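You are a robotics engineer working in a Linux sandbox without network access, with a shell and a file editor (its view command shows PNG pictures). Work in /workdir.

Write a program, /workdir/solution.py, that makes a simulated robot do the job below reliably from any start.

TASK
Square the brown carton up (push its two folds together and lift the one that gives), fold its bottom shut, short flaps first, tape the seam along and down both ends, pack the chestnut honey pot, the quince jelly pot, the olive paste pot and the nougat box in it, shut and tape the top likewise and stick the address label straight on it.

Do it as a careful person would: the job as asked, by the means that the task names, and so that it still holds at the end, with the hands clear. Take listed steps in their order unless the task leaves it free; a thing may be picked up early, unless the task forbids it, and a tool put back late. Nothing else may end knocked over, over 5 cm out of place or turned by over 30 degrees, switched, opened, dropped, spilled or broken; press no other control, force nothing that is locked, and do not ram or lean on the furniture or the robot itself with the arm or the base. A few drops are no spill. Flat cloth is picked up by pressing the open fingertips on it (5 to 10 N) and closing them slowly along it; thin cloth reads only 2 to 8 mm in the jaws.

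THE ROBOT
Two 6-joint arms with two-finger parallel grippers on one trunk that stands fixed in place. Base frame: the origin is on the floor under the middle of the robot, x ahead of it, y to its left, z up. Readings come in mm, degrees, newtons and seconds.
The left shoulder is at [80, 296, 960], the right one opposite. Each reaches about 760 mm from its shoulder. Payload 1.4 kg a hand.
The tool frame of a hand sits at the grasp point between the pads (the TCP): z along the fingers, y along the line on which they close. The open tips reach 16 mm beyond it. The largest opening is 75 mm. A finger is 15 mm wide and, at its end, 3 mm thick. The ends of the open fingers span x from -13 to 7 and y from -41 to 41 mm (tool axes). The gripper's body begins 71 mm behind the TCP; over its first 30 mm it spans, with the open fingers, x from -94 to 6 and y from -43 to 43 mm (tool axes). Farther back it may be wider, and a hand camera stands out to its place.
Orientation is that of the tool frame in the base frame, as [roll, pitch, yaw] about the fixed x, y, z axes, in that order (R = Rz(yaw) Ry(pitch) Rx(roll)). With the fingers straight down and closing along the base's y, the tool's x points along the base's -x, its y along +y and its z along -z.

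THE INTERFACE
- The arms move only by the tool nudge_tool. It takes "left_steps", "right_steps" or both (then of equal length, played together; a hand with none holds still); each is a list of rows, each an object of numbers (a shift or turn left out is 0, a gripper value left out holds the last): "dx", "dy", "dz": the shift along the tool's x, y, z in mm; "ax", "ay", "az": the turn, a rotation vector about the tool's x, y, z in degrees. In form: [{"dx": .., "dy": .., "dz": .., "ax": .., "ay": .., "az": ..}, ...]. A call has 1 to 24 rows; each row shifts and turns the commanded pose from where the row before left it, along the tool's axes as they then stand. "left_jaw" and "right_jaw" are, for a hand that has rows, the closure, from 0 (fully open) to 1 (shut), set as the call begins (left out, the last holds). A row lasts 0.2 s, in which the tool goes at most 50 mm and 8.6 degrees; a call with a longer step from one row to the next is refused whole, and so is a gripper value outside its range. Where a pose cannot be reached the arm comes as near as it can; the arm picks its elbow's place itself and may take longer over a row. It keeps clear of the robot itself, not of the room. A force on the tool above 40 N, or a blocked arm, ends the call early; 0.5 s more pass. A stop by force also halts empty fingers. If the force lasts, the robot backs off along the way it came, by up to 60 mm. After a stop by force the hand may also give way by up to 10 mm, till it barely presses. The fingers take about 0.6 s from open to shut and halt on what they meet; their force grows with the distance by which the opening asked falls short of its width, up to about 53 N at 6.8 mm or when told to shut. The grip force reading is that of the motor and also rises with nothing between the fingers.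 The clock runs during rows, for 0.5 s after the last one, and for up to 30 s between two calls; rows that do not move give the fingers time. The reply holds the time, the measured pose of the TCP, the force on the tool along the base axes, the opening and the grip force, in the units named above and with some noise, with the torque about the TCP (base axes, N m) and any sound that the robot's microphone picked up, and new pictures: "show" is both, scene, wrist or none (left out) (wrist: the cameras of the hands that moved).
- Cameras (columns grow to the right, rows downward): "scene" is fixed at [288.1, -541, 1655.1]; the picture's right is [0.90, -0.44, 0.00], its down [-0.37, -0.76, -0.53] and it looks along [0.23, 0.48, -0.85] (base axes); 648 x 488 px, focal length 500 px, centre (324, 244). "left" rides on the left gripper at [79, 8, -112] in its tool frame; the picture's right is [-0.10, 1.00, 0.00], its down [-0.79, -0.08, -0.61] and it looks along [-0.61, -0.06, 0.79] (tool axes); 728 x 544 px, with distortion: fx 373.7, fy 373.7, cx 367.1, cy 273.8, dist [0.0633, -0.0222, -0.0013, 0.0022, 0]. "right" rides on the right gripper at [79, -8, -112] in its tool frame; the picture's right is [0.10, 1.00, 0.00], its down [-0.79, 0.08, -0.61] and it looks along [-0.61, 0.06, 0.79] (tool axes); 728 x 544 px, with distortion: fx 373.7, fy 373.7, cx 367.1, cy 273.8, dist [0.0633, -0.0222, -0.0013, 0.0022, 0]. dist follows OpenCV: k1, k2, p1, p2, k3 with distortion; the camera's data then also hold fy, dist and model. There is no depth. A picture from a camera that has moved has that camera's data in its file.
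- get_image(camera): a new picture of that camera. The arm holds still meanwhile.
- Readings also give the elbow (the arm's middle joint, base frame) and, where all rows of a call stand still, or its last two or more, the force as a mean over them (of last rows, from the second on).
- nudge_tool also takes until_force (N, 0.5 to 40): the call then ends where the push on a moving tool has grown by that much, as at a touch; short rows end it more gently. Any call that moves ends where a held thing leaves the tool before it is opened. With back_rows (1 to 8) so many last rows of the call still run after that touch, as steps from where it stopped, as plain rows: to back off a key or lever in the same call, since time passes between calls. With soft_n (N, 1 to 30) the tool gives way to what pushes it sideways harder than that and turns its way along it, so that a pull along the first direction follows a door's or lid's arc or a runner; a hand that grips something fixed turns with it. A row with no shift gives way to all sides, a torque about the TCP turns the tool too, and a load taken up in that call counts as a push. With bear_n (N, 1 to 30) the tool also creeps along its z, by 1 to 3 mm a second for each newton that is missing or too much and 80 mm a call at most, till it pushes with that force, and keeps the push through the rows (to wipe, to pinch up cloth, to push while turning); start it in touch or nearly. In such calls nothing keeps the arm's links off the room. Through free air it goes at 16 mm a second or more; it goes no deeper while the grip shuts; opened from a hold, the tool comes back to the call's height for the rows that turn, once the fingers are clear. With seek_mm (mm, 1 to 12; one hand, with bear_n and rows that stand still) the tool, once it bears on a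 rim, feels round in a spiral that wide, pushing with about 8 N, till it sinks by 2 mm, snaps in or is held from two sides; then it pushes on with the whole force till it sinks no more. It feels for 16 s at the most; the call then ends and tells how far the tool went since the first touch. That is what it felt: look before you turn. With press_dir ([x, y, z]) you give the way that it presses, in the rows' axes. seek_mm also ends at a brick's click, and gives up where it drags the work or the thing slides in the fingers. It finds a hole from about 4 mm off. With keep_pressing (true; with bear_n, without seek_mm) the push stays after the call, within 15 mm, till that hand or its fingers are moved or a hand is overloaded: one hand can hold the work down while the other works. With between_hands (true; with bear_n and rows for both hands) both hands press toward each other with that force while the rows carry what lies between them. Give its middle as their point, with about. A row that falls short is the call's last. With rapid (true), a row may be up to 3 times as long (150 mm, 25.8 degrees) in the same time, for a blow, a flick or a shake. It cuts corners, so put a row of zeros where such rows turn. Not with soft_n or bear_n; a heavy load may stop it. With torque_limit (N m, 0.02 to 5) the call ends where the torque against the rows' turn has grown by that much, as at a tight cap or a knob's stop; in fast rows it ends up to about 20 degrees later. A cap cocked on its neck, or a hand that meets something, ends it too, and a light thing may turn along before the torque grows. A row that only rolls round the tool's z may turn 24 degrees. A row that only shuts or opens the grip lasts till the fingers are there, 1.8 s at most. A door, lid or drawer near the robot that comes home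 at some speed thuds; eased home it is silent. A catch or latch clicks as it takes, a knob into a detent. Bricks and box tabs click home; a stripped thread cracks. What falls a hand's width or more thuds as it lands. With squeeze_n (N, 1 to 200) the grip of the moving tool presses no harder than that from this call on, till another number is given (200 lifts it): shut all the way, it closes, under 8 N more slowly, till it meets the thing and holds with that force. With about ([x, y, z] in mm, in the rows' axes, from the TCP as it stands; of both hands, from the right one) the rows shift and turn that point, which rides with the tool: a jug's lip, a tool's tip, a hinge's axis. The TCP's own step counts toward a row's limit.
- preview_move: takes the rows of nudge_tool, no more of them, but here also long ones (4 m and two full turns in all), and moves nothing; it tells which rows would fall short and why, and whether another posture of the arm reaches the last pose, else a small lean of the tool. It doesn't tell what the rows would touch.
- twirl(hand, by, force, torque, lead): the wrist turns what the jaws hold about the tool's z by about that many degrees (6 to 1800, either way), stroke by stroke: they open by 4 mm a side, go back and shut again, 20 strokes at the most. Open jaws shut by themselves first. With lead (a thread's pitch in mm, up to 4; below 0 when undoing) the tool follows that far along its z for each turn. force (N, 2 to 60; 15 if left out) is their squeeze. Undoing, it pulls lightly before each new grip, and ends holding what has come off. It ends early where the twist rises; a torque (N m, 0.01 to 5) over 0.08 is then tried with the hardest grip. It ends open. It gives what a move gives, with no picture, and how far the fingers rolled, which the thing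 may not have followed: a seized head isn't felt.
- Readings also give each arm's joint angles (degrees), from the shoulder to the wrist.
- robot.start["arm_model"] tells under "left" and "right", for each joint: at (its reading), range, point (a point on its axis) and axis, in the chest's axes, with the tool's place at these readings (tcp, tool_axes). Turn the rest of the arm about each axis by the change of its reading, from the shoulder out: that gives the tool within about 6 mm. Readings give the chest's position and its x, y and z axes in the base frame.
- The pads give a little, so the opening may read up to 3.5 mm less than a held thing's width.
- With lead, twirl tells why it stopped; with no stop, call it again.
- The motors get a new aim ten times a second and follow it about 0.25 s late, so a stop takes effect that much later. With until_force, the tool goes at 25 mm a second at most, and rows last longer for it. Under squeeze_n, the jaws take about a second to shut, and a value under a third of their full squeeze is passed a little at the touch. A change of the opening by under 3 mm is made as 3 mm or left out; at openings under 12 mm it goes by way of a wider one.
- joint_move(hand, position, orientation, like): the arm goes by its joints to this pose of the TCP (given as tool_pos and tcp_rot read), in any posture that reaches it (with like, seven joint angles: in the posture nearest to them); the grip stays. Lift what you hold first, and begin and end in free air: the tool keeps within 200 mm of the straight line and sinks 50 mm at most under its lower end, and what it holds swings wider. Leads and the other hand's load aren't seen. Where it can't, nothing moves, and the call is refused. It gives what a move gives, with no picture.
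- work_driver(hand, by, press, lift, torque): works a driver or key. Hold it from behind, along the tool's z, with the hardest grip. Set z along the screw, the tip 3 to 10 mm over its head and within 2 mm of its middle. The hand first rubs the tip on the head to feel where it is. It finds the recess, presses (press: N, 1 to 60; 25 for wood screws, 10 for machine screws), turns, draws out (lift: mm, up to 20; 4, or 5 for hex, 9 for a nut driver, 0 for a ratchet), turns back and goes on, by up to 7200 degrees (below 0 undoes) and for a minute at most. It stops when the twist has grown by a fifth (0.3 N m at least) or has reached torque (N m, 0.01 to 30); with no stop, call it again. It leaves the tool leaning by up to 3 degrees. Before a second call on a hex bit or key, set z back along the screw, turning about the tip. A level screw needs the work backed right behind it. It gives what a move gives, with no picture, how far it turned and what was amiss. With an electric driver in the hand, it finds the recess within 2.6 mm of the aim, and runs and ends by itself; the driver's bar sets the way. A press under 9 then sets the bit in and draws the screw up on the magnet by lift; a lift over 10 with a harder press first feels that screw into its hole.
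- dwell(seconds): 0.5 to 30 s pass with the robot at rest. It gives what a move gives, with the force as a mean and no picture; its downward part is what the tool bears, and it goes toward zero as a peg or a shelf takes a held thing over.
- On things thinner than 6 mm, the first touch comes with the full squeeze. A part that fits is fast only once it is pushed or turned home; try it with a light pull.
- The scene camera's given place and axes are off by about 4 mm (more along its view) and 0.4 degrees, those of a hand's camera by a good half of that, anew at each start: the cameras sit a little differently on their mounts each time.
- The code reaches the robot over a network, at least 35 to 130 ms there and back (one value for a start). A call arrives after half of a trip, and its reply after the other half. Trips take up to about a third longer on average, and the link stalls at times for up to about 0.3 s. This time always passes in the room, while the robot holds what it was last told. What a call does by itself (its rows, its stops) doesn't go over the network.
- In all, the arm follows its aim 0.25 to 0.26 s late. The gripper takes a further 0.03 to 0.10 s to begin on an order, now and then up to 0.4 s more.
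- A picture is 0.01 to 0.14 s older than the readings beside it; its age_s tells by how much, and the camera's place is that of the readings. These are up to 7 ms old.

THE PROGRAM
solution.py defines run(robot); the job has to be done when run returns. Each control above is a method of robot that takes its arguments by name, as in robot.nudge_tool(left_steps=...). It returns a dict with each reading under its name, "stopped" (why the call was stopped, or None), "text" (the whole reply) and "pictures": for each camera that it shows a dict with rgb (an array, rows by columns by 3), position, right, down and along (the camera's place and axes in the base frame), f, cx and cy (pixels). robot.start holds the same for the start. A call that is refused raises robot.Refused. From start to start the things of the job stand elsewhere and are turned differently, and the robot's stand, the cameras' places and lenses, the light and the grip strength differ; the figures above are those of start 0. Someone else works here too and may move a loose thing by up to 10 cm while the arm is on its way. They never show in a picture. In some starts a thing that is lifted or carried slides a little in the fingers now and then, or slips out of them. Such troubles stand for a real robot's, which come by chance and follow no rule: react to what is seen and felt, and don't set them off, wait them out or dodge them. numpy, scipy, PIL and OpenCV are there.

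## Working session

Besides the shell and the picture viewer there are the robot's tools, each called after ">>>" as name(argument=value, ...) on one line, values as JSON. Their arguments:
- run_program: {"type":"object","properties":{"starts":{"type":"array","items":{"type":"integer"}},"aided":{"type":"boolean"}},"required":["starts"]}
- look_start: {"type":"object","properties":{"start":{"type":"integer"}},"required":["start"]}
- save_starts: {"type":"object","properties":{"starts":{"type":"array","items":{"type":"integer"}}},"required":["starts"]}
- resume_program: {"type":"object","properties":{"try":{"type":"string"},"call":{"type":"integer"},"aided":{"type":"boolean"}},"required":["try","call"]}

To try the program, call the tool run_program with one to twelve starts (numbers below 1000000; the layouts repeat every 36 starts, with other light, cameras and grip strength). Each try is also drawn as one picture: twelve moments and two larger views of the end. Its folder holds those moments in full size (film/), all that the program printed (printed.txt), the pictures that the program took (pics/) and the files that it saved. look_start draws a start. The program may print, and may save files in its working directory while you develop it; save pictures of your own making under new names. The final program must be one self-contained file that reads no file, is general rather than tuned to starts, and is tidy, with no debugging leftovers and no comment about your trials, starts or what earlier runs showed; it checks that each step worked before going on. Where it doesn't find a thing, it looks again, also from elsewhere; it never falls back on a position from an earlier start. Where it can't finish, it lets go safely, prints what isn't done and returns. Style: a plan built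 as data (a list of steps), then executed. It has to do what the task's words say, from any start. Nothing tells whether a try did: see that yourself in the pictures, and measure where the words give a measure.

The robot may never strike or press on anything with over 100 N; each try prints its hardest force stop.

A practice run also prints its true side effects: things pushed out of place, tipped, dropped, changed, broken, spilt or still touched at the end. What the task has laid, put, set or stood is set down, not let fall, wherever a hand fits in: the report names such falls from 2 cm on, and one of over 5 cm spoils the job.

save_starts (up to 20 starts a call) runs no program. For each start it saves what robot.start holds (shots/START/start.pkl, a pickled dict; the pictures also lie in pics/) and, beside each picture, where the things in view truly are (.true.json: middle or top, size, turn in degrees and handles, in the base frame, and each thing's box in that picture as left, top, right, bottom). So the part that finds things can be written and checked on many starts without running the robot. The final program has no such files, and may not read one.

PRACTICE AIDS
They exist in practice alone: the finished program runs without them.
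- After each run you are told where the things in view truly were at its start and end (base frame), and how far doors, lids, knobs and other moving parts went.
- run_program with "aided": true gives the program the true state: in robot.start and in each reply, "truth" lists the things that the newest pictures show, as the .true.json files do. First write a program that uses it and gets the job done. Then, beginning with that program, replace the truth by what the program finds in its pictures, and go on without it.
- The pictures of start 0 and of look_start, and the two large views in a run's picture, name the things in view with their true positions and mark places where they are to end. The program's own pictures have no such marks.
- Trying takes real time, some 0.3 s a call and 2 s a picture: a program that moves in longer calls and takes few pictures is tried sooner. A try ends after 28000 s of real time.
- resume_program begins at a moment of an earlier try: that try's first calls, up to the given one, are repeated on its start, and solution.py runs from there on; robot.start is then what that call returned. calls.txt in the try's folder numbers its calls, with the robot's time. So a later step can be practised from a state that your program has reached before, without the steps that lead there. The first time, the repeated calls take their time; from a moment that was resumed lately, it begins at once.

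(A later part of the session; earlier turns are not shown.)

```bash
cd /workdir; cat src/i_tape.py
```

```text
    # ---- the tape

    def keep_gun(self, gun):
        self.gun, self.rig.things['gun'] = gun, gun_boxes(gun)

    def find_gun(self):
        """Looks for the gun, from more places till it fits well and a hand's camera has shown it from end to end."""
        rig, views = self.rig, [self.rig.picture('scene')]
        quality, gun = spot_gun(views) if self.gun is None else (1, self.gun)
        for y, along, enough in ((-520, -150, .5), (-400, -220, .42), (-640, -150, .35), (-250, -220, .3), (-520, -180, .25)):
            target = place(gun, (along, 42, 0)) if quality > 0.25 else vec(500, y, TABLE)
            views += filter(None, [rig.look(RIGHT, target, vec(0.3, (y + 520) / 400, -1), 330)])
            quality, gun = spot_gun(views)
            if quality > enough and np.all(sum(view.sees(place(gun, [HUB, (-270, 32, 0)])) for view in views[1:])):
                print('   gun', gun[:2, 3], round(yaw_of(gun[:3, 0])), tilt_of(gun), len(views), round(quality, 2))
                return self.keep_gun(gun)
        raise Trouble('the tape gun is not to be seen')

    def gun_grips(self, count, farthest):
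        """Grips from above on the gun as it lies, up to so far from the roller; and their costs.

        A gun that stands on its edge is gripped across its roll, any other by its handle.
        """
        random, tilt = self.rig.random, tilt_of(self.gun)
        along = random.uniform(*((-125, -90) if tilt == ON_EDGE else (-farthest, -195)), count)
        lean = random.uniform(-1, 1, count) * (70 if tilt == ON_EDGE else 45)
        grips = gun_grasp(lean - np.degrees(np.arcsin(self.gun[2, 0])), random.choice([0, 180], count), along, tilt)
        balls = np.vstack([finger_balls(self.gun_width() + 34), body_balls(RIGHT)])
        gap = np.min([box.distance(place_all(grips, balls[:, :3])) - balls[:, 3] for box in gun_boxes(np.eye(4))], (0, 2))
        return grips[gap > 7], (0.5 * np.abs(lean) + 0.3 * np.abs(along - HUB[0]) + 3 * np.maximum(10 - gap, 0))[gap > 7]

    def gun_width(self):
        return 54 if tilt_of(self.gun) == ON_EDGE else 21

    def grasp_gun(self, grip, squeeze):
        frame, width = self.gun @ grip, self.gun_width()
        if abs(self.grasp(RIGHT, frame @ pose(-50 * Z), frame, width + 34, squeeze) - width) > 5:
            raise Trouble('the gun is not in the fingers')

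    def hold_gun(self, grip, rest):
        """Grips the gun to carry it, and notes how it is to be laid down."""
        self.grasp_gun(grip, 200)
        self.rig[RIGHT].carry('gun', gun_balls(inverse(grip)))
        self.gun_laying = grip, rest

    def turn_gun(self, goal):
        """Grips the gun and slides it over the table till it lies at the goal."""
        rig, (grips, cost) = self.rig, self.gun_grips(2500, 275)
        ways = gun_between(self.gun, goal, [0, *np.linspace(0, 1, 7), 1]) @ grips[:, None]
        ways[:, [0, -1]] = ways[:, [0, -1]] @ pose(-50 * Z)
        k = rig.choose(RIGHT, ways, cost, ['gun'], 60, [])
        self.grasp_gun(grips[k], 30)
        rig.move({RIGHT: ways[k, 2:-1]}, twist=4)
        self.keep_gun(goal)
        self.let_go(RIGHT, self.gun_width() + 34)

    def right_gun(self):
        """Lifts a gun that has fallen over, and lays it where it has room to tip toward its plate."""
        rig, random, (grips, cost) = self.rig, self.rig.random, self.gun_grips(12000, 235)
        tilts, yaws = random.uniform(*TIPS_AT[tilt_of(self.gun)], len(grips)), random.uniform(0, 360, len(grips))
        spots = place(self.gun_home, HUB) * Y + random.uniform((self.front + 90, -120, 0), (580, 140, 0), (len(grips), 3))
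        goals = pose(spots, spin(2, yaws)) @ pose(50 * X) @ gun_lying(tilts)
        (gap, inset), starts, ends = self.room_for_gun(goals), self.gun @ grips, goals @ grips
        ways = np.stack([starts @ pose(-50 * Z), starts, shifted(starts, 60 * Z),
                         shifted(ends, 60 * Z), ends, ends @ pose(-60 * Z)], 1)
        away = norm(place_all(goals, [(-200, 32, 0)])[:, 0, :2] - shoulder_axis(RIGHT)[:2])
        cost += (np.abs(tilts) + 0.25 * np.abs(wrap(yaws - yaw_of(self.gun[:3, 0]))) + 0.5 * np.maximum(away - 450, 0)
                 + np.maximum(90 - gap, 0) + 2 * np.maximum(40 - inset, 0))
        k = rig.choose(RIGHT, ways, cost, ['gun'], 70, [])
        print('right', rig.chosen, tilts[k].round(), yaws[k].round(), spots[k], gap[k].round(), inset[k].round(), away[k].round())
        self.hold_gun(grips[k], goals[k])
        rig.shift(RIGHT, 60 * Z, step=10)
        self.put_gun()

    def draw_gun(self, shift):
        """The fingertips press on the gun a little beyond its hub and draw it over the table."""
        rig, top, (rotation, lean) = self.rig, place(self.gun, HUB), self.leaning(2000, 1.2)
        top += (top[2] - TABLE - 5) * Z - 22 * unit(shift)
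        ways = np.stack([touching(top + by, Z, rotation) for by in (45 * Z, 0 * Z, shift / 2, shift, shift + 45 * Z)], 1)
        way = ways[rig.choose(RIGHT, ways, lean, ['gun'], 0, [])]
        rig.travel(RIGHT, way[0], jaws={RIGHT: 0}, margin=15)
        self.press(RIGHT, way[:2], 10)
        for frame in way[2:-1]:
            rig.glide({RIGHT: frame}, {RIGHT: -10 * Z})
            print('   draw', rig[RIGHT].force, place(rig[RIGHT].tool, TIP) - top)
        self.keep_gun(shifted(self.gun, shift))
        self.lift_off(RIGHT)

    def room_for_gun(self, frames):
        """How far the gun would lie from other things, and from the table's edge."""
        outlines = place_all(frames, GUN_OUTLINE)
        return np.min([apart(outlines, corners) for corners in self.screens('gun')], 0), outlines[..., 0].min(1) - self.front

    def move_gun(self, goal):
        """Brings the gun nearer to lying at a goal, as far as one grip allows; by its hub where the handle is out of reach.

        Where it would swing into something, or can't be righted from where it has fallen, it is first drawn out.
        """
        if tilt_of(self.gun):
            with suppress(NoRoom):
                return self.right_gun()
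        gaps = self.room_for_gun(gun_between(self.gun, goal, np.linspace(0, 1, 9)))[0]
        shift = change_between(self.gun @ GUN_HOLD, goal @ GUN_HOLD)[:3] * (1, 1, 0)
        if tilt_of(self.gun) or (gaps.min() < min(gaps[0], gaps[-1], 5) - 5 and norm(shift) > 40):
            goal = shifted(self.gun, shift)
        try:
            first_possible(self.turn_gun, gun_between(self.gun, goal, [1, 0.6, 0.3]))
        except NoRoom:
            away = ((goal @ GUN_HOLD)[:3, 3] - shoulder_axis(RIGHT)) * (1, 1, 0)
            shift -= unit(away) * max(norm(away) - 420, 0)
            self.draw_gun(shift * 90 / max(norm(shift), 90))

    def return_gun(self):
        """Lays the gun as it lay before it was used."""
        for _ in range(6):
            self.find_gun()
            off = change_between(self.gun @ GUN_MIDDLE, self.gun_home @ GUN_MIDDLE)
            if norm(off[:3]) < 20 and norm(off[3:]) < 10:
                return
            self.move_gun(self.gun_home)
        raise Trouble('the gun is not back in its place')

    def handy_place(self):
        """How the gun may lie near its own place so that the wrist gets round it."""
        moves, far = table_moves(place(self.gun_home, (-215, 32, 0)), 120, 30, range(-180, 180, 5))
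        goals = moves @ self.gun_home
        gap, inset = self.room_for_gun(goals)
        cost = (0.3 * far + 10 * np.maximum(16 - self.rig[RIGHT].reach(goals @ GUN_HOLD)[1], 0)
                + np.maximum(70 - gap, 0) + np.maximum(10 - inset, 0))
        print('turn', change_between(self.gun @ GUN_MIDDLE, goals[cost.argmin()] @ GUN_MIDDLE), gap[cost.argmin()].round())
        return goals[cost.argmin()]

    def gun_in_hand(self, view, guess, spread):
        """The gun's frame in the axes of the hand that holds it, as its camera shows it."""
        tool = self.rig[RIGHT].tool
        fit = Fit(lambda off: gun_shape(tool @ pose(off[:3], turn(off[3:])) @ guess, handle=False), np.zeros(6), spread,
                  [view], 48, sway=lambda *_: view.frame)
        print('   in hand', fit.values, round(fit.quality, 2))
        return pose(fit.values[:3], turn(fit.values[3:])) @ guess if fit.quality > 0.25 else guess

    def take_gun(self):
        """Takes the gun with the hand's camera toward the roller; slides it first if the hand can't get at it so.

        Tells how it lay in the hand before it was lifted.
        """
        rig = self.rig
        for _ in range(8):
            self.find_gun()
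            self.gun_home = self.gun if self.gun_home is None else self.gun_home
            q, room = rig[RIGHT].reach(self.gun @ GUN_HOLD @ pose(np.outer((-50, 0), Z)))
            if not tilt_of(self.gun) and room.min() > 6 and rig.clearance(RIGHT, q, ['gun'], 55, []).min() > 0:
                break
            self.move_gun(self.handy_place())
        else:
            raise Trouble('the gun does not come to lie where the hand gets at it')
        self.gun_rest = self.gun if self.gun_rest is None else self.gun_rest
        self.hold_gun(GUN_HOLD, self.gun_rest)
        as_taken = self.gun_in_hand(rig.picture(RIGHT), GUN_IN_HAND, (3, 3, 3, .3, .3, .3))
        rig.shift(RIGHT, 60 * Z, step=10)
        return as_taken

    def set_gun(self, as_taken):
        """Takes the gun to where the stroke begins, and sees how far it has slid or sagged in the fingers."""
        rig, self.gun_hold = self.rig, GUN_HOLD
        rig.travel(RIGHT, self.holding(STROKE['to the end'][0]), step=25, twist=6)
        view = rig.picture(RIGHT)
        slid = self.gun_in_hand(view, as_taken, (8, .3, 10, .5, 8, .5))
        if norm(place(slid, HUB) - place(as_taken, HUB)) > 14:
            rig[RIGHT].carry('gun', gun_balls(slid))
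            raise Trouble('the gun has slid in the fingers')
        sagged = self.gun_in_hand(view, as_taken, (.8, .3, .5, .5, 8, .5)) @ inverse(as_taken)
        self.gun_hold = GUN_HOLD @ inverse(sagged)
        if min(rig[RIGHT].reach(self.holding(row))[1] for rows in STROKE.values() for row in rows) < 0:
            raise Trouble('the gun is held so that the hand does not reach through the stroke')
        rig.guide(RIGHT, inverse(self.gun_hold)[:3, 3])

    def hold_shut(self, shut):
        """The left hand's open fingers press both long flaps down, near the seam's left end."""
        rig, seam, count = self.rig, seam_of(shut), 600
        slant, flip = rig.random.uniform(10, 55, (count, 1, 1)), rig.random.choice([-1, 1], (count, 1, 1))
        rotation = axes(-Z * cos(slant) - seam[:3, 0] * sin(slant), y=seam[:3, 1] * flip)
        ways = touching(place(seam, [(199, 0, height) for height in (85, 40, 0)]), Z, rotation)
        way = self.pick(LEFT, [self.carton, shut, shut], (ways, np.abs(slant.ravel() - 35)), 60)
        rig.travel(LEFT, way[0], jaws={LEFT: 75}, margin=15)
        rig.guide(LEFT, TIP)
        rig.glide({LEFT: way[0]})
        rig.glide({LEFT: way[1]}, step=7)
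        rig.glide({LEFT: way[2]}, {LEFT: -6 * Z}, jaws={LEFT: 44}, squeeze_n=30)
        if rig[LEFT].force[2] < 20:
            rig.glide({LEFT: way[2]}, {LEFT: -9 * Z})
        self.keep(shut)

    def holding(self, row, by=0.0):
        """The right hand's frame for a row of the stroke, shifted along the seam."""
        seam = seam_of(self.carton)
        return gun_at(place(seam, (row[0] + by, 0, row[1])), seam[:3, 0], float(row[2])) @ self.gun_hold

    def roll(self, rows, by=0.0):
        along = seam_of(self.carton)[:3, 0]
        for row in rows:
            missed = self.rig.glide({RIGHT: self.holding(row, by)}, {RIGHT: row[3] * along - row[4] * Z})[RIGHT]
            HOOK(self, row, missed)
            if abs(missed[:3] @ along) > 28:
                raise Trouble('the gun is held up')

    def roll_till(self, sound, rows, by, times):
        """Goes through rows till a sound has been heard more than so many times. Tells the last row."""
        for row in rows:
            self.roll([row], by)
            if self.rig.heard.count(sound) > times:
                break
        return row

    def roll_up_to_wall(self, rows):
        """Goes through rows and on till the roller bears on the end wall. Tells how far along the seam it went on."""
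        self.roll(rows[:-1])
        return rows[-1][3] * self.rig.feel(RIGHT, self.holding(rows[-1]), rows[-1][3] * seam_of(self.carton)[:3, 0])

    def beside_seam(self, end, need):
        """How the left fingertips come to hold the carton down where the gun can pass them; and the shut carton."""
        rig, count, shut = self.rig, 5000, self.carton.folded(end, dict.fromkeys(range(4), 90))
        rotation, lean = self.leaning(count, 0.6, vec(0.1, -0.4, -1))
        spots = place(seam_of(shut), rig.random.uniform((150, -70, 0), (200, -45, 0), (count, 3)))
        ways = np.stack([touching(spots + height * Z, Z, rotation) for height in (34, 0, 0, 0)], 1)
        passing = np.array([*map(self.holding, STROKE['round the edge'][:2] + STROKE['tilt back'][:1] + STROKE['cut'][:1])])
        with rig.keeping_free([box for frame in passing for box in gun_boxes(frame @ inverse(self.gun_hold))]):
            return ways[rig.choose(LEFT, ways, 0.2 * lean, ['carton'], 0, shut.boxes(), 25, need,
                                   other=rig.joints(RIGHT, passing))], shut

    def tape(self, holding_way):
        """Rolls the tape up the right end, along the seam and down the left end, and cuts it there.

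        Tells whether it has stayed in one piece till then.
        """
        rig = self.rig
        rig.heard.clear()
        wall = self.roll_up_to_wall(STROKE['to the end'])
        self.roll_till('rip', STROKE['make it take'], wall, 0)
        self.roll(STROKE['up'], wall)
        if 'rip' not in rig.heard:
            self.roll([(-70, 14, -30, 0, 0)])
            self.lift_off(LEFT, 85)
            raise Trouble('the tape does not take')
        self.roll(STROKE['onto the top'], wall)
        self.roll(STROKE['along'])
        self.lift_off(LEFT)
        rig.park(LEFT)
        self.roll(STROKE['on'])
        rig.travel(LEFT, holding_way[0], jaws={LEFT: 0}, margin=15)
        self.press(LEFT, holding_way[:2], 12)
        wall = self.roll_up_to_wall(STROKE['round the edge'])
        self.roll(STROKE['down'], wall)
        torn = rig.heard.count('snap')
        self.roll(STROKE['tilt back'], wall)
        lean = self.roll_till('snap', STROKE['cut'], wall, torn)[2]
        self.roll([(258, -40, lean - 3, 0, 0), (275, -36, 35, 0, 0)], wall)
        self.lift_off(LEFT)
        rig.park(LEFT)
        rig.shift(RIGHT, 90 * Z)
        print('rips', rig.heard.count('rip'), torn, rig.heard.count('snap'))
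        return not torn

    def put_gun(self):
        """Lowers the gun till the table bears it, which is sooner if it has slid in the fingers."""
        rig, (grip, rest) = self.rig, self.gun_laying
        frame = rest @ grip
        rig.travel(RIGHT, shifted(frame, 60 * Z), step=25, twist=6)
        rig.guide(RIGHT, inverse(grip)[:3, 3])
        for height in (36, 25, 15, 6, -2):
            rig.glide({RIGHT: shifted(frame, height * Z)})
            print('   down', height, rig[RIGHT].tool[2, 3] - frame[2, 3], rig[RIGHT].force)
            if rig[RIGHT].force[2] > 14:
                break
        rig[RIGHT].carry()
        rig.move({RIGHT: rig[RIGHT].tool}, jaws={RIGHT: self.gun_width() + 34}, hold=3)
        self.keep_gun(rest)
        rig.back_off(RIGHT, 70)

    def seal(self, end):
        if end not in self.taped:
            self.bring_to(self.bench)
            try:
                holding_way, shut = self.beside_seam(end, 10)
            except NoRoom:
                self.bring_to(self.bench - (10, 15), 0)
                holding_way, shut = self.beside_seam(end, 2)
            ajar, as_taken = self.carton, self.take_gun()
            try:
                self.hold_shut(shut)
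                self.set_gun(as_taken)
                if self.tape(holding_way):
                    self.taped.add(end)
            finally:
                self.rig.things['carton'] += ajar.boxes() * (end not in self.taped)
            self.put_gun()
            self.find_carton([RIGHT], shear=0.3, flaps=3, others=[ajar] * (end not in self.taped))
        if end not in self.taped or not all(map(self.tape_shows, HANDS)):
            self.taped.discard(end)
            raise Trouble('the tape does not run along the seam and down both ends')

    def tape_shows(self, hand):
        """Whether the tape is seen to run down the end wall on a hand's side."""
        rig, frame = self.rig, seam_of(self.carton)
        if hand == LEFT:
            frame = frame @ pose((LENGTH + 2 * CARD) * X, spin(2, 180))
        leg, moves = [(0, y, z) for z in (-10, -20) for y in (-8, 8)], frame @ pose(np.outer(range(-10, 11, 5), Y))
        for sight in (vec(1, 0, -1), vec(1, .5, -.7), vec(1, -.5, -.7)):
            view = rig.look(hand, frame[:3, 3], frame[:3, :3] @ sight, 260)
            shows = view is not None and match([view], [('tape', leg, 1)], moves).max() > 0.75
            HOOK(self, 'taped', [view], frame)
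            print('tape seen', hand, view and match([view], [('tape', leg, 1)], moves).max().round(2))
            if shows:
                break
        rig.park(hand)
        return shows
```

```bash
cd /workdir; cat src/c_rig.py
```

```text
# ---------------------------------------------------------------- the robot

ARM_SPREAD = vec(.7, .7, .7, 2, 2, 2.5, 8, 5, 4, .3, .3, 2.5, 2, 3.5, .25, .25, .25)
SCENE_SPREAD = vec(3, 3, 4, .3, .3, .3)
MAY_TOUCH = np.repeat([24, 24, 14, 8, 3, 3, 0, 0, 0, 0], 2)


class Arm:
    """What is known of one arm. Its errors: joint zeros, shift and tilt of its base, shift and turn of its camera."""

    def __init__(self, hand, start):
        self.hand, self.taken_at, self.aim_known = hand, None, False
        self.carry()
        self.note(start)
        self.aim = self.read
        self.given_mount = inverse(self.read) @ camera_frame(start['pictures'][hand])
        self.calibrate(np.zeros(len(ARM_SPREAD)))

    def carry(self, name=None, load=np.zeros((0, 4))):
        """Notes what rides with the tool, and balls that cover it in the tool's axes."""
        self.carried, self.load = name, load

    def unpack(self, errors):
        shoulder = shoulder_axis(self.hand)
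        base = pose(shoulder + errors[6:9], turn([errors[9], errors[10] - 0.85, 0])) @ pose(-shoulder)
        return errors[:6], base, nudged(self.given_mount, errors[11:])

    def calibrate(self, errors):
        self.errors = errors
        self.offset, self.base, self.mount = self.unpack(errors)

    def note(self, reply):
        rotation = Rotation.from_euler('xyz', reply[self.hand + '_tcp_rot'], degrees=True).as_matrix()
        self.read = pose(reply[self.hand + '_tool_pos'], rotation)
        self.width, self.force = reply[self.hand + '_width'], np.array(reply[self.hand + '_wrist_force'])

    def angles(self, read):
        """True joint angles at a tool frame as the robot reads it."""
        q = solve(self.hand, read)[0] + self.offset
        return q + sag(q)

    def reading(self, q):
        return forward(self.hand, q - sag(q - sag(q)) - self.offset)

    def forward(self, q):
        return self.base @ forward(self.hand, q)

    def camera(self, q_read, errors):
        offset, base, mount = self.unpack(errors)
        return base @ forward(self.hand, q_read + offset + sag(q_read + offset)) @ mount

    @property
    def q(self):
        return self.angles(self.read)

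    @property
    def q_goal(self):
        return self.angles(self.aim)

    @property
    def tool(self):
        return self.forward(self.q)

    @property
    def goal(self):
        return self.forward(self.q_goal)

    @property
    def lag(self):
        return self.goal[:3, 3] - self.tool[:3, 3]

    def balls(self, q=None, width=None):
        riding = [body_balls(self.hand), self.load, finger_balls(self.width if width is None else width)]
        middles, radii = arm_balls(self.hand, self.q if q is None else q, np.vstack(riding))
        return place(self.base, middles), radii

    def reach(self, frames):
        """True joint angles for tool frames, and the room that the joints have left."""
        q, room = solve(self.hand, inverse(self.base) @ frames)
        return q, np.minimum(room, np.minimum(q - self.offset - LIMITS[:, 0], LIMITS[:, 1] - q + self.offset).min(-1))


def row_between(a, b):
    step = inverse(a) @ b
    numbers = np.r_[step[:3, 3], turn_of(step[:3, :3])]
    return {key: round(float(n), 4) for key, n in zip(('dx', 'dy', 'dz', 'ax', 'ay', 'az'), numbers)}


class Rig:
    """Moves the arms, takes pictures and keeps the blocks that stand for the things around."""

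    def __init__(self, robot):
        self.robot, self.random = robot, np.random.default_rng(0)
        self.arms = {hand: Arm(hand, robot.start) for hand in HANDS}
        self.casts = {name: colour_cast(picture['rgb']) for name, picture in robot.start['pictures'].items()}
        self.scene_error = np.zeros(6)
        self.things, self.heard, self.leeway = {}, [], 0.0

    def __getitem__(self, hand):
        return self.arms[hand]

    # ---- seeing

    def picture(self, camera):
        view = View(camera, self.robot.get_image(camera=camera)['pictures'][camera], self.casts[camera])
        if camera in HANDS:
            arm = self[camera]
            view.q = solve(camera, view.read @ inverse(arm.given_mount))[0]
            view.hidden |= view.outline(own_hand_parts(arm.width), arm.mount, grow=8)
        view.frame = self.camera_pose(view)
        for hand in HANDS:
            if hand != camera:
                view.hide_balls(*self[hand].balls())
        view.hidden |= view.outline([box.corners() for box in TRUNK[:1]], grow=2) * (view.frame[0, 3] < 400)
        return view

    def camera_pose(self, view, errors=None):
        """A camera's true frame, given the errors of the left arm, the right arm and the scene camera."""
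        errors = np.r_[self[LEFT].errors, self[RIGHT].errors, self.scene_error] if errors is None else errors
        if view.q is None:
            return nudged(view.read, errors[-6:])
        return self[view.camera].camera(view.q, errors[:-6].reshape(2, -1)[HANDS.index(view.camera)])

    # ---- keeping clear

    @contextmanager
    def keeping_free(self, room):
        """For a while, ways keep out of this room too."""
        self.things['free'] = room
        try:
            yield
        finally:
            del self.things['free']

    def clearance(self, hand, q, skip=(), width=None, work=None, other=None, apart=8.0):
        """Least distance from an arm at q (..., 6) to the things, the table, the trunk and the other arm.

        work: blocks that the fingertips may touch; then they may touch the table too.
        """
        middles, radii = self[hand].balls(q, width)
        gap = middles[..., 2] - TABLE
        if work is not None:
            for box in work:
                gap = np.minimum(gap, box.distance(middles))
            gap[..., -len(MAY_TOUCH):] += MAY_TOUCH
        for name, boxes in [('trunk', TRUNK), *self.things.items()]:
            if name not in (*skip, self[LEFT].carried, self[RIGHT].carried):
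                for box in boxes:
                    gap = np.minimum(gap, box.distance(middles))
        if 'other' not in skip:
            theirs, their_radii = self[LEFT if hand == RIGHT else RIGHT].balls(other)
            square = ((middles ** 2).sum(-1)[..., None] + (theirs ** 2).sum(-1)[..., None, :]
                      - 2 * middles @ np.swapaxes(theirs, -1, -2))
            gap = np.minimum(gap, (np.sqrt(np.maximum(square, 0)) - their_radii).min(-1) - apart)
        for which in HANDS:
            base = norm(middles - shoulder_axis(which) + 20 * Z) - 73
            gap[..., UPPER.stop:] = np.minimum(gap, base)[..., UPPER.stop:]
        load = slice(-len(MAY_TOUCH) - len(self[hand].load), -len(MAY_TOUCH))
        for part, links in ((RIDING, UPPER), (load, LOWER)):
            own = norm(middles[..., part, None, :] - middles[..., None, links, :]) - radii[links]
            gap[..., part] = np.minimum(gap[..., part], own.min(-1))
        return (gap - radii).min(-1)

    def choose(self, hand, ways, cost, skip=(), width=None, work=None, margin=15.0, need=4.0, **others):
        """Of many ways (n, k, 4, 4) to do a thing, the cheapest that the hand can follow in the clear: its index."""
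        q, room = self[hand].reach(ways)
        room = room.min(1)
        cost = cost + 3 * np.maximum(14 - room, 0) + 0.5 * np.maximum(np.abs(q[..., 4] - 90).max(1) - 50, 0)
        jumps = (np.abs(np.diff(q, axis=1)).max(-1) > 100) & (norm(np.diff(ways[..., :3, 3], axis=1)) < 80)
        order = np.argsort(cost)
        order = order[((room > 5) & ~jumps.any(1))[order]][:1500]
        best, least = None, np.inf
        for part in np.array_split(order, len(order) // 30 + 1):
            if not len(part) or cost[part[0]] > least:
                break
            gap = self.clearance(hand, q[part], skip, width, work, **others).min(1)
            total = np.where(gap < need - self.leeway, np.inf, cost[part] + 3 * np.maximum(margin - gap, 0))
            if total.min() < least:
                best, least = part[total.argmin()], total.min()
                self.chosen = vec(room[best], gap[total.argmin()], least)  # dev
        if best is None:
            raise NoRoom(f'the {hand} hand has no room at {ways[0, 0, :3, 3].round()}')
        return best

    def joint_line(self, hand, a, b, step, twist):
        """Joint angles along the line from a (left out) to b, so close that each is one row's way."""
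        frames = forward(hand, np.linspace(a, b, 9))
        shift = norm(np.diff(frames[:, :3, 3], axis=0)).max()
        angle = norm(turn_of(np.swapaxes(frames[:-1, :3, :3], 1, 2) @ frames[1:, :3, :3])).max()
        return np.linspace(a, b, max(1, int(np.ceil(8 * max(shift / step, angle / twist)))) + 1)[1:]

    def route(self, hand, goal, margin=22.0, skip=(), tries=250):
        """Joint angles of waypoints on a clear way to the goal; None if no way is found."""
        arm = self[hand]
        ends = np.array([arm.q_goal, goal])
        tight = np.minimum(self.clearance(hand, ends, skip) - 2, margin)

        def clear(a, b):
            line = self.joint_line(hand, a, b, 15, 5)
            away = np.abs(line[:, None] - ends).max(-1)
            need = np.minimum(margin, (tight + np.maximum(away - 2, 0) * 0.8).min(-1))
            return (self.clearance(hand, line, skip) >= need).all()

        def shortcut(points):
            kept = [0]
            while kept[-1] < len(points) - 1:
                kept.append(next(k for k in range(len(points) - 1, kept[-1], -1)
                                 if k == kept[-1] + 1 or clear(points[kept[-1]], points[k])))
            return [points[k] for k in kept[1:]]
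        if clear(*ends):
            return [goal]
        trees = [[[end]] for end in ends]
        for attempt in range(tries):
            side = attempt % 2
            branch = trees[side][self.random.integers(len(trees[side])) if attempt > 7 else 0]
            tool = arm.forward(branch[-1])
            back = self.random.uniform(20, 130) * unit(Z * self.random.uniform(0, 2) - tool[:3, 2]
                                                       + self.random.normal(0, 0.6, 3) * (attempt > 1))
            point, room = arm.reach(shifted(tool, back))
            if room < 2 or attempt % 6 > 3:
                point = branch[-1] + self.random.uniform(0, 0.5) * (HOME - branch[-1]) + self.random.normal(0, 9, 6)
                point = np.clip(point, LIMITS[:, 0] + 8, LIMITS[:, 1] - 8)
            if clear(branch[-1], point):
                trees[side].append(branch + [point])
                for far in sorted(trees[1 - side], key=lambda b: norm(b[-1] - point))[:3]:
                    if clear(point, far[-1]):
                        halves = (trees[0][-1], far) if side == 0 else (far, trees[1][-1])
                        return shortcut(halves[0] + halves[1][::-1])
        return None

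    # ---- moving

    def synchronise(self, hand):
        """Where the commanded pose is only guessed at, makes it known by asking for the pose where the hand is."""
        arm = self[hand]
        if not arm.aim_known:
            angles = Rotation.from_matrix(arm.read[:3, :3]).as_euler('xyz', degrees=True)
            with suppress(self.robot.Refused):
                reply = self.robot.joint_move(hand=hand, position=arm.read[:3, 3].tolist(), orientation=angles.tolist(),
                                              like=np.insert(solve(hand, arm.read)[0], 2, 0).tolist())
                arm.aim, arm.aim_known = arm.read, True
                arm.note(reply)

    def play(self, rows, jaws=(), hold=0, **options):
        """Runs the arms through true joint angles, a row each."""
        for hand, width in dict(jaws).items():
            options[hand + '_jaw'], self[hand].taken_at = float(np.clip(1 - width / 75, 0, 1)), None
        self.send({hand: [self[hand].reading(q) for q in line] for hand, line in rows.items()}, hold, options)

    def send(self, aims, hold, options, patience=8):
        """Commands tool frames. It goes on after a row that fell a little short, and after a loose thing left the fingers."""
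        if any(aims.values()):
            aims = self.side_by_side(aims, {hand: self[hand].aim for hand in aims}, 48, 8.5)
        aims = {hand: [self[hand].aim, *frames] for hand, frames in aims.items()}
        aims = {hand: frames + frames[-1:] * hold for hand, frames in aims.items()}
        count = len(next(iter(aims.values()))) - 1
        for first in range(0, count, 24):
            steps = {hand + '_steps': [row_between(a, b) for a, b in zip(frames[first:first + 24], frames[first + 1:])]
                     for hand, frames in aims.items()}
            reply = self.robot.nudge_tool(**steps, **options)
            self.heard += re.findall(r'\w+', ' '.join(re.findall(r'heard:(.*)', reply['text'])))
            for arm in self.arms.values():
                arm.note(reply)
            for hand, frames in aims.items():
                self[hand].aim = frames[min(first + 24, count)]
            if reply['stopped'] or 'out of reach' in reply['text']:
                aims = {hand: aims.get(hand, [self[hand].aim] * (count + 1)) for hand in HANDS}
                slid = re.search(r'row (?P<row>\d+) \((?P<hand>\w+) hand.*left the tool', reply['stopped'] or '')
                short = re.search(r'(?P<hand>\w+) hand out of reach.*\(row (?P<row>\d+):.*short by (?P<by>\d+)', reply['text'])
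                cause = slid if reply['stopped'] else short
                done = first + int(cause['row']) if cause else 0
                for hand, arm in self.arms.items():
                    arm.aim, arm.aim_known = aims[hand][done] if cause and not slid else arm.read, False
                    self.synchronise(hand)
                if not (cause and patience) or (self[slid['hand']].taken_at is not None if slid else int(short['by']) > 12):
                    raise Stopped(reply['stopped'] or 'an arm has fallen short')
                if not slid:
                    aims[short['hand']][done] = self[short['hand']].aim
                return self.send({hand: frames[done:] for hand, frames in aims.items()}, 0, options, patience - 1)

    def side_by_side(self, ways, starts, step, twist, least=1):
        """For each hand as many tool frames, a row apart, on straight lines through the frames of its way."""
        ways = {hand: [starts[hand]] + list(np.reshape(way, (-1, 4, 4))) for hand, way in ways.items()}
        frames = {hand: [] for hand in ways}
        for k in range(1, len(next(iter(ways.values())))):
            count = max(least * (k == 1), *(len(between(way[k - 1], way[k], step, twist)) for way in ways.values()))
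            for hand, way in ways.items():
                change = change_between(way[k - 1], way[k])
                frames[hand] += [nudged(way[k - 1], change * n / count) for n in range(1, count + 1)]
        return {hand: np.array(line) for hand, line in frames.items()}

    def joints(self, hand, frames):
        q, room = self[hand].reach(frames)
        if room.min() < 0:
            raise Trouble(f'the {hand} hand does not reach {frames[room.argmin()][:3, 3].round()}')
        return q

    def move(self, ways, step=20.0, twist=6.0, **options):
        """Moves hands in straight lines through tool frames, side by side; each hand has as many."""
        frames = self.side_by_side(ways, {hand: self[hand].goal for hand in ways}, step, twist)
        self.play({hand: self.joints(hand, line) for hand, line in frames.items()}, **options)

    def shift(self, hand, by, **options):
        self.move({hand: shifted(self[hand].goal, by)}, **options)

    def back_off(self, hand, distance):
        """Draws a hand back along its fingers, as far as it reaches."""
        frames = self[hand].goal @ pose(np.outer(np.linspace(0, -distance, 12), Z))
        self.move({hand: frames[np.cumprod(self[hand].reach(frames[1:])[1] > 0).sum()]})

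    def grip(self, hand, width, hold=3, **options):
        self.play({hand: []}, jaws={hand: width}, hold=hold, **options)

    def travel(self, hand, target, step=36.0, twist=8.0, margin=22.0, skip=(), **options):
        """Takes a hand to a tool frame or to joint angles, around what is in the way; slowly where it passes close."""
        arm = self[hand]
        self.synchronise(hand)
        goal, room = (target, 0) if np.ndim(target) == 1 else arm.reach(target)
        if room < 0:
            raise Trouble(f'the {hand} hand does not reach {target[:3, 3].round()}')
        points = self.route(hand, goal, margin, skip) or self.route(hand, goal, margin / 3, skip, 800)
        if points is None:
            raise Trouble(f'no clear way for the {hand} hand')
        rows = []
        for a, b in zip([arm.q_goal] + points, points):
            line = self.joint_line(hand, a, b, step / 3, twist / 3)
            rows += list(line[(self.clearance(hand, line, skip) < 22) | (np.arange(len(line))[::-1] % 3 == 0)])
        self.play({hand: rows}, **options)
        self.synchronise(hand)

    def settle(self, targets, within=1.5, rounds=2):
        """Takes out what is left between where the hands are and where they should be."""
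        for _ in range(rounds):
            errors = {hand: change_between(self[hand].tool, target) for hand, target in targets.items()}
            if all(norm(e[:3]) < within and norm(e[3:]) < within / 2 for e in errors.values()):
                break
            limit = vec(8, 8, 8, 2.5, 2.5, 2.5)
            self.move({hand: nudged(self[hand].goal, np.clip(0.8 * e, -limit, limit)) for hand, e in errors.items()})

    def guide(self, hand, point):
        """Begins to lead a point of the tool closely, from where it is now; see glide."""
        arm = self[hand]
        arm.point, arm.led, arm.bias, arm.slack, arm.push = point, arm.tool, arm.q_goal - arm.q, np.zeros(6), np.zeros(3)

    def glide(self, ways, forces=(), step=5.0, twist=3.0, **options):
        """Leads guided hands through tool frames, while they come to push with forces.

        The soft joints are led ahead by what the force and their friction take; what is still missed
        is learnt for the next stretch. Tells by how much each hand is off in the end.
        """
        forces = {hand: np.asarray(dict(forces).get(hand, 0 * Z), float) for hand in ways}
        rows, missed = {}, {}
        for hand, frames in self.side_by_side(ways, {hand: self[hand].led for hand in ways}, step, twist, 3).items():
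            arm, line = self[hand], self.joints(hand, np.concatenate([[self[hand].led], frames]))
            rows[hand] = []
            for share, before, q in zip(np.linspace(0, 1, len(line))[1:], line, line[1:]):
                arm.slack = np.clip(arm.slack + 2 * (q - before), -STICK, STICK)
                push = arm.push + (forces[hand] - arm.push) * share
                rows[hand].append(q + arm.bias + arm.slack + GIVE * (push @ rates(hand, q, arm.point)[:3]))
            arm.led, arm.push = frames[-1], forces[hand]
        self.play(rows, **options)
        for hand, force in forces.items():
            arm, weights = self[hand], vec(1, 1, 1, 3, 3, 3)
            missed[hand] = change_between(arm.tool @ pose(arm.point), arm.led @ pose(arm.point))
            free = missed[hand] - np.r_[force * (force @ missed[hand][:3]) / max(force @ force, 1e-6), 0, 0, 0]
            slopes = rates(hand, arm.q, arm.point) * weights[:, None]
            change = np.linalg.solve(slopes.T @ slopes + 0.5 * np.eye(6), slopes.T @ (free * weights))
            arm.bias = arm.bias + 0.7 * np.clip(change, -2.5, 2.5)
        return missed

    def feel(self, hand, frame, push, farthest=28.0, step=3.5):
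        """Leads a guided hand on from a frame the way of a push, till it no longer follows. Tells how far it has got."""
        way, went = unit(push), []
        for depth in np.arange(0, farthest, step):
            went.append(depth - self.glide({hand: shifted(frame, depth * way)}, {hand: push})[hand][:3] @ way)
            if len(went) > 2 and went[-1] - went[-3] < step and depth - went[-1] > 3:
                break
        print('   feel', np.array(went), self[hand].force @ way)
        return went[-1]

    def look(self, hand, target, direction=-Z, distance=350.0, roll=None, pixel=(367, 150), margin=30.0, firm=1.0):
        """A picture of the target from a clear place, as near as can be to the given line of sight."""
        arm, count = self[hand], 2500
        sight = unit(unit(direction) + self.random.normal(0, 1, (count, 3)) * self.random.uniform(0, 0.5, (count, 1)))
        far = distance * self.random.uniform(0.8, 1.3, count)
        own_sight = arm.mount[:3, :3] @ vec((pixel[0] - 367) / 374, (pixel[1] - 274) / 374, 1)
        rotation = axes(sight, self.random.normal(0, 1, (count, 3))) @ axes(own_sight, X).T
        q, room = arm.reach(pose(target - sight * far[:, None] - rotation @ arm.mount[:3, 3], rotation))
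        cost = firm * np.degrees(np.arccos(np.clip(sight @ unit(direction), -1, 1))) + 40 * np.abs(np.log(far / distance))
        cost += 0.04 * np.abs(q - arm.q).sum(1) if roll is None else 0.3 * np.abs(q[:, 5] - roll)
        order = [k for k in np.argsort(cost) if room[k] > 6 and 25 < q[k, 4] < 155][:150]
        free = [k for k, gap in zip(order, self.clearance(hand, q[order])) if gap > margin] if order else []
        for k in free[:4]:
            if self.route(hand, q[k], tries=60) is not None:
                self.travel(hand, q[k], hold=2)
                return self.picture(hand)
        return None

    def tour(self, hand, target, count):
        """Pictures of the target from postures that differ as much as can be."""
        arm, views = self[hand], []
        q = self.random.uniform([-60, -30, 20, -70, 35, -110], [100, 90, 165, 80, 145, 110], (120000, 6))
        camera = arm.forward(q) @ arm.mount
        seen = np.einsum('nij,ni->nj', camera[:, :3, :3], target - camera[:, :3, 3])
        across, down = (seen[:, :2] / np.maximum(seen[:, 2:], 1)).T
        steep = camera[:, 2, 3] - target[2] > 0.6 * norm(seen)
        q = q[steep & (seen[:, 2] > 220) & (norm(seen) < 520) & (np.abs(across) < 0.3) & (np.abs(down + 0.27) < 0.15)]
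        q = q[self.clearance(hand, q) > 28]
        picked = list(q[:1])
        while 0 < len(picked) < min(count, len(q)):
            picked.append(q[norm((q[:, None] - picked) * vec(1, 1.3, 1.3, 1, .8, .5)).min(1).argmax()])
        while picked:
            goal = picked.pop(int(norm(picked - arm.q).argmin()))
            if self.route(hand, goal, tries=60) is not None:
                self.travel(hand, goal, hold=2)
                views.append(self.picture(hand))
        return views

    def park(self, hand, **options):
        self.travel(hand, HOME, **options)


HOME = vec(-25, -15, 110, 72, 90, 0)
```

```bash
cd /workdir; cat src/f_square.py
```

```text
    # ---- squaring up

    def low_ways(self, carton, heading, tilts, swings, points, width, count=2500):
        """Ways for the rear finger's end through points in the flat carton's axes; and their cost.

        The hand points down and along a heading. Off the table the finger reaches a little past the points,
        and high above it the hand may come to point otherwise.
        """
        random, points = self.rig.random, np.array(points, float)
        share = np.maximum(points[:, 2] - 65, 0) / 85
        tilt = random.uniform(*tilts[::2], (count, 1)) + share * random.uniform(0, 30, (count, 1))
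        swing = random.uniform(*swings, (count, 1)) + share * random.uniform(-25, 25, (count, 1))
        flip = random.choice([-1, 1], (count, 1, 1))
        rotation = axes(spin(2, swing) @ heading * sin(tilt)[..., None] - cos(tilt)[..., None] * Z, y=flip * heading)
        finger = vec(-1, 0, 15) - (3 + width / 2) * flip * Y - np.outer(np.clip(points[:, 2] / 2 - 6, 0, 8), Z)
        ways = by_tip(place(flat_pose(*carton.spot), points), rotation, finger)
        return ways, np.abs(tilt[:, 0] - tilts[1]) + 20 * np.abs(swing).max(1) / np.abs(swings).max()

    def hook_way(self, carton, skip, other=None):
        """How one left finger gets under the edge of the upper layer's long flap and bends it up."""
        bending = [(-48.5 - FLAP * cos(angle), 2 + FLAP * sin(angle) + angle / 6) for angle in (0, 8, 20, 34, 48, 60)]
        points = [(x, -122, z) for x, z in [(-160, 40), (-141, 8), (-136, 0), *bending, (-142, 52)]]
        ways, cost = self.low_ways(carton, carton.ahead, (25, 38, 45), (-20, 20), points, HOOKING[LEFT])
        return ways[self.rig.choose(LEFT, ways[:, [0, 1, -2]], cost, ['carton', *skip], HOOKING[LEFT], [], other=other, apart=14)]

    def pin_way(self, carton, skip=()):
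        """How the left fingertips get under that flap onto the lower layer."""
        points = [(x, -80, z) for x, z in [(-152, 35), (-142, 12), (-114, 10), (-113, 1)]]
        ways, cost = self.low_ways(carton, carton.ahead, (25, 35, 42), (-25, 25), points, 0)
        sweep = block((-111, 130), (-270, 180), (75, 190), flat_pose(*carton.spot))
        return ways[self.rig.choose(LEFT, ways[:, :-1], cost, ['carton', 'other', *skip], 0, [sweep])]

    def push_way(self, carton, pin, skip=()):
        """How one right finger gets under the right fold, takes it up and over, and lets it come back."""
        def arc(angle, off=0):
            radius = WIDTH - min(angle, 90) / 12
            return -LENGTH / 2 - 1 - radius * cos(angle) - 5 * sin(angle) - off, radius * sin(angle)
        there = [(-295, 40), (-281, 8), (-275, 0), *map(arc, (0, 6, 16, 30, 45, 60, 75, 90, 108))]
        points = [(-92, y, z) for y, z in there + [arc(85), arc(65, 15), arc(60, 60)]]
        ways, cost = self.low_ways(carton, carton.left, (25, 45, 55), (-50, 35), points, HOOKING[RIGHT])
        return ways[self.rig.choose(RIGHT, ways[:, [0, 1, 7, 11, -1]], cost, ['carton', *skip], HOOKING[RIGHT], [],
                                    other=self.rig[LEFT].reach(pin[-1])[0], apart=18)]

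    def lead_finger(self, hand, way, pushes):
        """Leads the tip of the lower finger along a way, with a push at each frame but the first. Tells what it missed."""
        rig, missed = self.rig, []
        rig.travel(hand, way[0], jaws={hand: HOOKING[hand]}, margin=15)
        rig.guide(hand, TIP - np.sign(way[0, 2, 1]) * (HOOKING[hand] / 2 + TIP_HALF[1]) * Y)
        for share in (0.2, 0.6):
            rig.glide({hand: partway(*way[:2], share)})
        for target, push in zip(way[1:], pushes):
            missed.append(rig.glide({hand: target}, {hand: push})[hand][:3])
            HOOK(self, 'finger', hand, missed[-1])
        return np.array(missed)

    def slides(self):
        """The flat carton at moments on ways to where it has room to be squared up, the best way first."""
        carton, random, count = self.carton, self.rig.random, 3000
        middle, frame = carton.frame[:3, 3] * (1, 1, 0), flat_pose(*carton.spot)
        wish = vec(max(460, self.front + 135), -140, 0)
        shifts = wish - middle + random.normal(0, (25, 55, 0), (count, 3))
        turns = wrap(random.normal(-15, 9, count) - carton.spot[2])
        shifts[0], turns[0] = 0, 0
        shares, lead = np.linspace(0, 1, 7), random.choice([0.3, 1, 3], (count, 1))
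        moves = pose(middle + shifts[:, None] * np.minimum(shares * np.maximum(lead, 1), 1)[..., None],
                     spin(2, turns[:, None] * np.minimum(shares / np.minimum(lead, 1), 1))) @ pose(-middle)

        def corners(x, y, some):
            return block(x, y, (0, 0), frame).corners()[::2] @ np.swapaxes(some[..., :3, :3], -1, -2) + some[..., None, :3, 3]
        tight = self.room_around(corners((-131, 131), (-274, 114), moves), (12, 0, 12, 12))
        ends = corners((-131, 131), (-300, 150), moves[:, -1])
        pin, push, wrist = (moves[:, -1] @ frame @ (x, y, 0, 1) for x, y in ((-135, -80), (-92, -285), (-220, -122)))
        cost = (0.15 * norm(middle + shifts - wish) + 25 * (turns != 0)
                + 10 * (tight - tight[:, :1]).max(1) + self.room_around(ends, (0, 0, 15, 15))
                + 2 * np.maximum([self.front - pin[:, 0], 265 - push[:, 0], 215 - wrist[:, 0],
                                  norm(wrist[:, :2] - shoulder_axis(LEFT)[:2]) - 535], 0).sum(0))
        self.cost = np.sort(cost)[0]  # dev
        return [[carton.moved(move) for move in moves[k]] for k in np.argsort(cost)[np.arange(15) ** 2]]

    def plan_squaring(self):
        def tried(path):
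            self.hook_way(path[-1], ['other', *GOODS])
            self.push_way(path[-1], self.pin_way(path[-1], GOODS), GOODS)
            self.upending(squared(path[-1]), ['other', *GOODS])
            self.passing = []
            return path
        return first_possible(tried, self.slides())

    def slide(self, path):
        """Both hands' fingertips draw the flat carton over the table."""
        rig, ways, other, count = self.rig, {}, None, 2000
        for hand, span in ((LEFT, (-45, 90)), (RIGHT, (-255, -160))):
            rotation, lean = self.leaning(count)
            spots = rig.random.uniform((-40, span[0], 11), (40, span[1], 11), (count, 3))
            way = np.stack([touching(place(flat_pose(*state.spot), spots), Z, rotation) for state in path[:1] + path], 1)
            way[:, 0] = shifted(way[:, 0], 45 * Z)
            ways[hand] = self.pick(hand, path[:1] + path, (way, lean), 0, ['other'] * (other is None), other)
            other = rig[hand].reach(ways[hand])[0]
        for hand, way in ways.items():
            rig.travel(hand, way[0], jaws={hand: 0}, margin=15)
            rig.guide(hand, TIP)
        for k, force in [(1, 0), *((k, 7) for k in range(1, len(path) + 1)), (-1, 0)]:
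            rig.glide({hand: way[k] for hand, way in ways.items()}, dict.fromkeys(HANDS, -force * Z), step=8)
        rig.glide({hand: shifted(way[-1], 50 * Z) for hand, way in ways.items()}, step=12)
        self.keep(path[-1])

    def find_flat_carton(self, hand):
        """Looks at the flat carton anew. Tells how far it lay from where it was thought to be."""
        rig, was = self.rig, self.carton
        views = [rig.picture('scene')]
        for sight in (-Z, vec(.5, 0, -1), vec(0, .5 * SIDE[hand], -1)):
            views += filter(None, [rig.look(hand, place(was.frame, (-60 * SIDE[hand], 0, -40)), sight, 320)])
            for guess in (was.spot, spot_flat_carton(views)):
                if guess is not None:
                    if cos(guess[2] - was.spot[2]) < 0:
                        guess = half_turned(guess)
                    fit = Fit(flat_shape, guess, (15, 15, 5), views, 24, {'card': self.screens('carton', 'leaflet')})
                    if fit.quality > 0.6 and fit.matched > 40:
                        self.keep(was.changed(spot=fit.values, opened=FLAT))
                        return norm(self.carton.rim() - was.rim()).max()
        raise Trouble('the flat carton is not to be seen')

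    def lay_out(self):
        """Takes the goods out of the way and draws the flat carton to where both hands can work on it."""
        for _ in range(4):
            path = self.plan_squaring()
            stays = norm(path[-1].spot - path[0].spot) < 1
            print('slide', path[0].spot, path[-1].spot, round(self.cost))
            self.make_room([state.rim() for state in path]
                           + [block((-200, 131), (-300, 140), (0, 0), flat_pose(*path[-1].spot)).corners()])
            if self.find_flat_carton(LEFT) < 15:
                if stays:
                    return
                error = flat_pose(*self.carton.spot) @ inverse(flat_pose(*path[0].spot))
                self.rig.park(RIGHT)
                self.slide([state.moved(error) for state in path])
                if self.find_flat_carton(LEFT) < 20:
                    return

    def bare_lower_layer(self):
        """The left hand bends a flap of the upper layer up, while the right one keeps the carton from sliding."""
        rig, carton, count = self.rig, self.carton, 2000
        rig.park(RIGHT)
        rotation, lean = self.leaning(count)
        spots = place(flat_pose(*carton.spot), rig.random.uniform((0, -170, 11), (80, -90, 11), (count, 3)))
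        holds = np.stack([touching(spots + height * Z, Z, rotation) for height in (45, 0, 0, 0)], 1)
        hooking = rig.joints(LEFT, self.hook_way(carton, ['other'])[[0, 0, 2, -2]])
        hold = holds[rig.choose(RIGHT, holds, lean, ['carton'], 0, [], 30, other=hooking, apart=0)][:2]
        print('hold', rig.chosen)
        way = self.hook_way(carton, [], rig.joints(RIGHT, hold[[0, 1, 1]]))
        print('hook', rig.chosen, way[1, :3, 2] * 100)
        rig.travel(LEFT, way[0], jaws={LEFT: HOOKING[LEFT]}, margin=15)
        rig.travel(RIGHT, hold[0], jaws={RIGHT: 0}, margin=15)
        self.press(RIGHT, hold, 10)
        pushes = [ahead * carton.ahead + up * Z for ahead, up in ((0, 0), (0, -1), (4, 0), (5, 4), *[(3, 0)] * 4, (0, 0))]
        for _ in range(2):
            if (self.lead_finger(LEFT, way, pushes)[3:5] @ carton.ahead).mean() > -11:
                break
        self.keep(carton.folded(BOTTOM, {BACK: RAISED}))
        self.lift_off(RIGHT)
        rig.back_off(LEFT, 30)
        self.find_flat_carton(RIGHT)

    def square_up(self):
        """The left hand holds the lower layer fast while the right one pushes the folds together and lifts its own."""
        rig = self.rig
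        if self.carton.opened > 35:
            return
        if self.find_flat_carton(LEFT) > 15 or self.troubled:
            self.lay_out()
        if self.carton.flaps[BOTTOM, BACK] > RAISED / 2:
            self.bare_lower_layer()
        rig.park(RIGHT)
        pin, way = first_possible(lambda _: (pin := self.pin_way(self.carton), self.push_way(self.carton, pin)), range(4))
        rig.travel(LEFT, pin[0], jaws={LEFT: 0}, margin=10, hold=3)
        self.press(LEFT, pin[1:], 12)
        HOOK(self, 'pinned')
        left, self.passing = self.carton.left, [self.carton.changed(opened=angle) for angle in range(10, 70, 7)]
        self.lead_finger(RIGHT, way, [ahead * left + up * Z for ahead, up in (
            (0, -0.1), (0, -1), (6, 0), (8, 3), (8, 2), (8, 2), (8, 1), (6, 0), (4, 0), (4, 0), (4, 0))])
        HOOK(self, 'raised')
        self.keep(squared(self.carton))
        rig.robot.dwell(seconds=4)
        rig.glide({RIGHT: way[-3:]}, step=10)
        for target in pin[::-1]:
            rig.glide({LEFT: target})
        rig.park(LEFT)
        self.find_carton([RIGHT], 14, (3, 3, 8, 3), others=self.passing[:4:3])
        if self.carton.opened < 35:
            self.keep(self.carton.folded(BOTTOM, {BACK: RAISED * (self.carton.opened > 8)}))
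            raise Trouble('the carton has stayed flat')

    def upending(self, carton, skip=()):
        """How the right hand stands the tube on its top flaps by the raised flap, and bends that straight again.

        Also tells how the tube then stands.
        """
        def tried(angle):
            goal = Carton((0, 0, yaw_of(-FAR) + angle), carton.opened + 14, 90, carton.flaps)
            goal = goal.moved(pose(np.r_[self.bench - goal.frame[:2, 3], 0]))
            states = [carton, carton, carton.changed(lift=60), goal.changed(lift=40),
                      *self.folding(BOTTOM, {BACK: 12}, {BACK: -8}, start=goal)[1:]]
            return self.pick(RIGHT, states, self.pinches(states, BOTTOM, BACK), 16, skip), states[-1]
        return first_possible(tried, (6, 15, -5))

    def stand_on_head(self):
        rig, carton = self.rig, self.carton
        if carton.tipped:
            return
        raised = carton.folded(BOTTOM, {BACK: min(carton.flaps[BOTTOM, BACK], RAISED + 2)})
        way, standing = self.upending(raised)
        self.pinch(RIGHT, shifted(way[:2], carton.on_flap(BOTTOM, BACK, 60)[0] - raised.on_flap(BOTTOM, BACK, 60)[0]))
        rig.move({RIGHT: way[2]}, step=10)
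        rig[RIGHT].carry('carton', carton.balls(way[1]))
        rig.travel(RIGHT, way[3], step=22, twist=6, margin=15)
        rig.move({RIGHT: way[4]}, step=6)
        rig[RIGHT].carry()
        self.keep(standing)
        rig.move({RIGHT: way[5:]}, step=7, twist=3.5)
        self.let_go(RIGHT, 30)
        self.find_carton([RIGHT], shear=8, flaps=(3, 3, 8, 3))

    def push_past_square(self, angle, share):
        """The right hand holds its end of the standing tube; the left one pushes the opposite fold on toward it.

        The end walls turn by a share of the angle's change, the long walls by the rest.
        """
        rig, carton, (left, right, _, near) = self.rig, self.carton, self.sides()

        def at(opened, middle):
            sheared = carton.changed(opened=opened).folded(BOTTOM, {right: 0})
            return sheared.placed(middle, left, spin(2, share * (opened - 90)) @ SEAM)
        moves, far = table_moves(np.r_[self.bench, 0], 110, 10)
        tight = self.room_around(at(angle, self.bench).rim() + moves[:, None, :3, 3], (25, 25, 30, 25))
        middle = self.bench + moves[np.argmin(far + 5 * tight), :2, 3]
        stages = np.linspace(np.r_[carton.opened, carton.frame[:2, 3]], np.r_[angle, middle], 6)[1:]
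        states = [carton] * 2 + [at(stage[0], stage[1:]) for stage in stages] + [at(88, self.bench)]
        holding = self.pick(RIGHT, states, self.pinches(states, BOTTOM, right), 16, ['other'])
        pushing = self.pick(LEFT, states, self.clasps(states, near, (-85, 0, 25)), other=rig.joints(RIGHT, holding))
        self.pinch(RIGHT, holding)
        rig.travel(LEFT, pushing[0], jaws={LEFT: 0}, margin=15)
        rig.move({LEFT: pushing[1:-1], RIGHT: holding[1:-1]}, step=7, twist=3.5, hold=20)
        HOOK(self, 'past')
        rig.move({LEFT: pushing[-1], RIGHT: holding[-1]}, step=7, twist=3.5)
        self.keep(states[-1])
        self.let_go(RIGHT, 30)
        self.find_carton([RIGHT], shear=8, flaps=4)
        rig.park(LEFT)

    def set_square(self):
        for angle in (138, 150, 155):
            if self.carton.opened < 78:
                self.bring_to(self.bench, 130)
                first_possible(lambda how: self.push_past_square(*how),
                               [(angle - less, share) for less in (0, 15) for share in (0.4, 0.6, 0.2)])
        if abs(self.carton.opened - 90) > 16:
            raise Trouble('the tube does not stay square')
```

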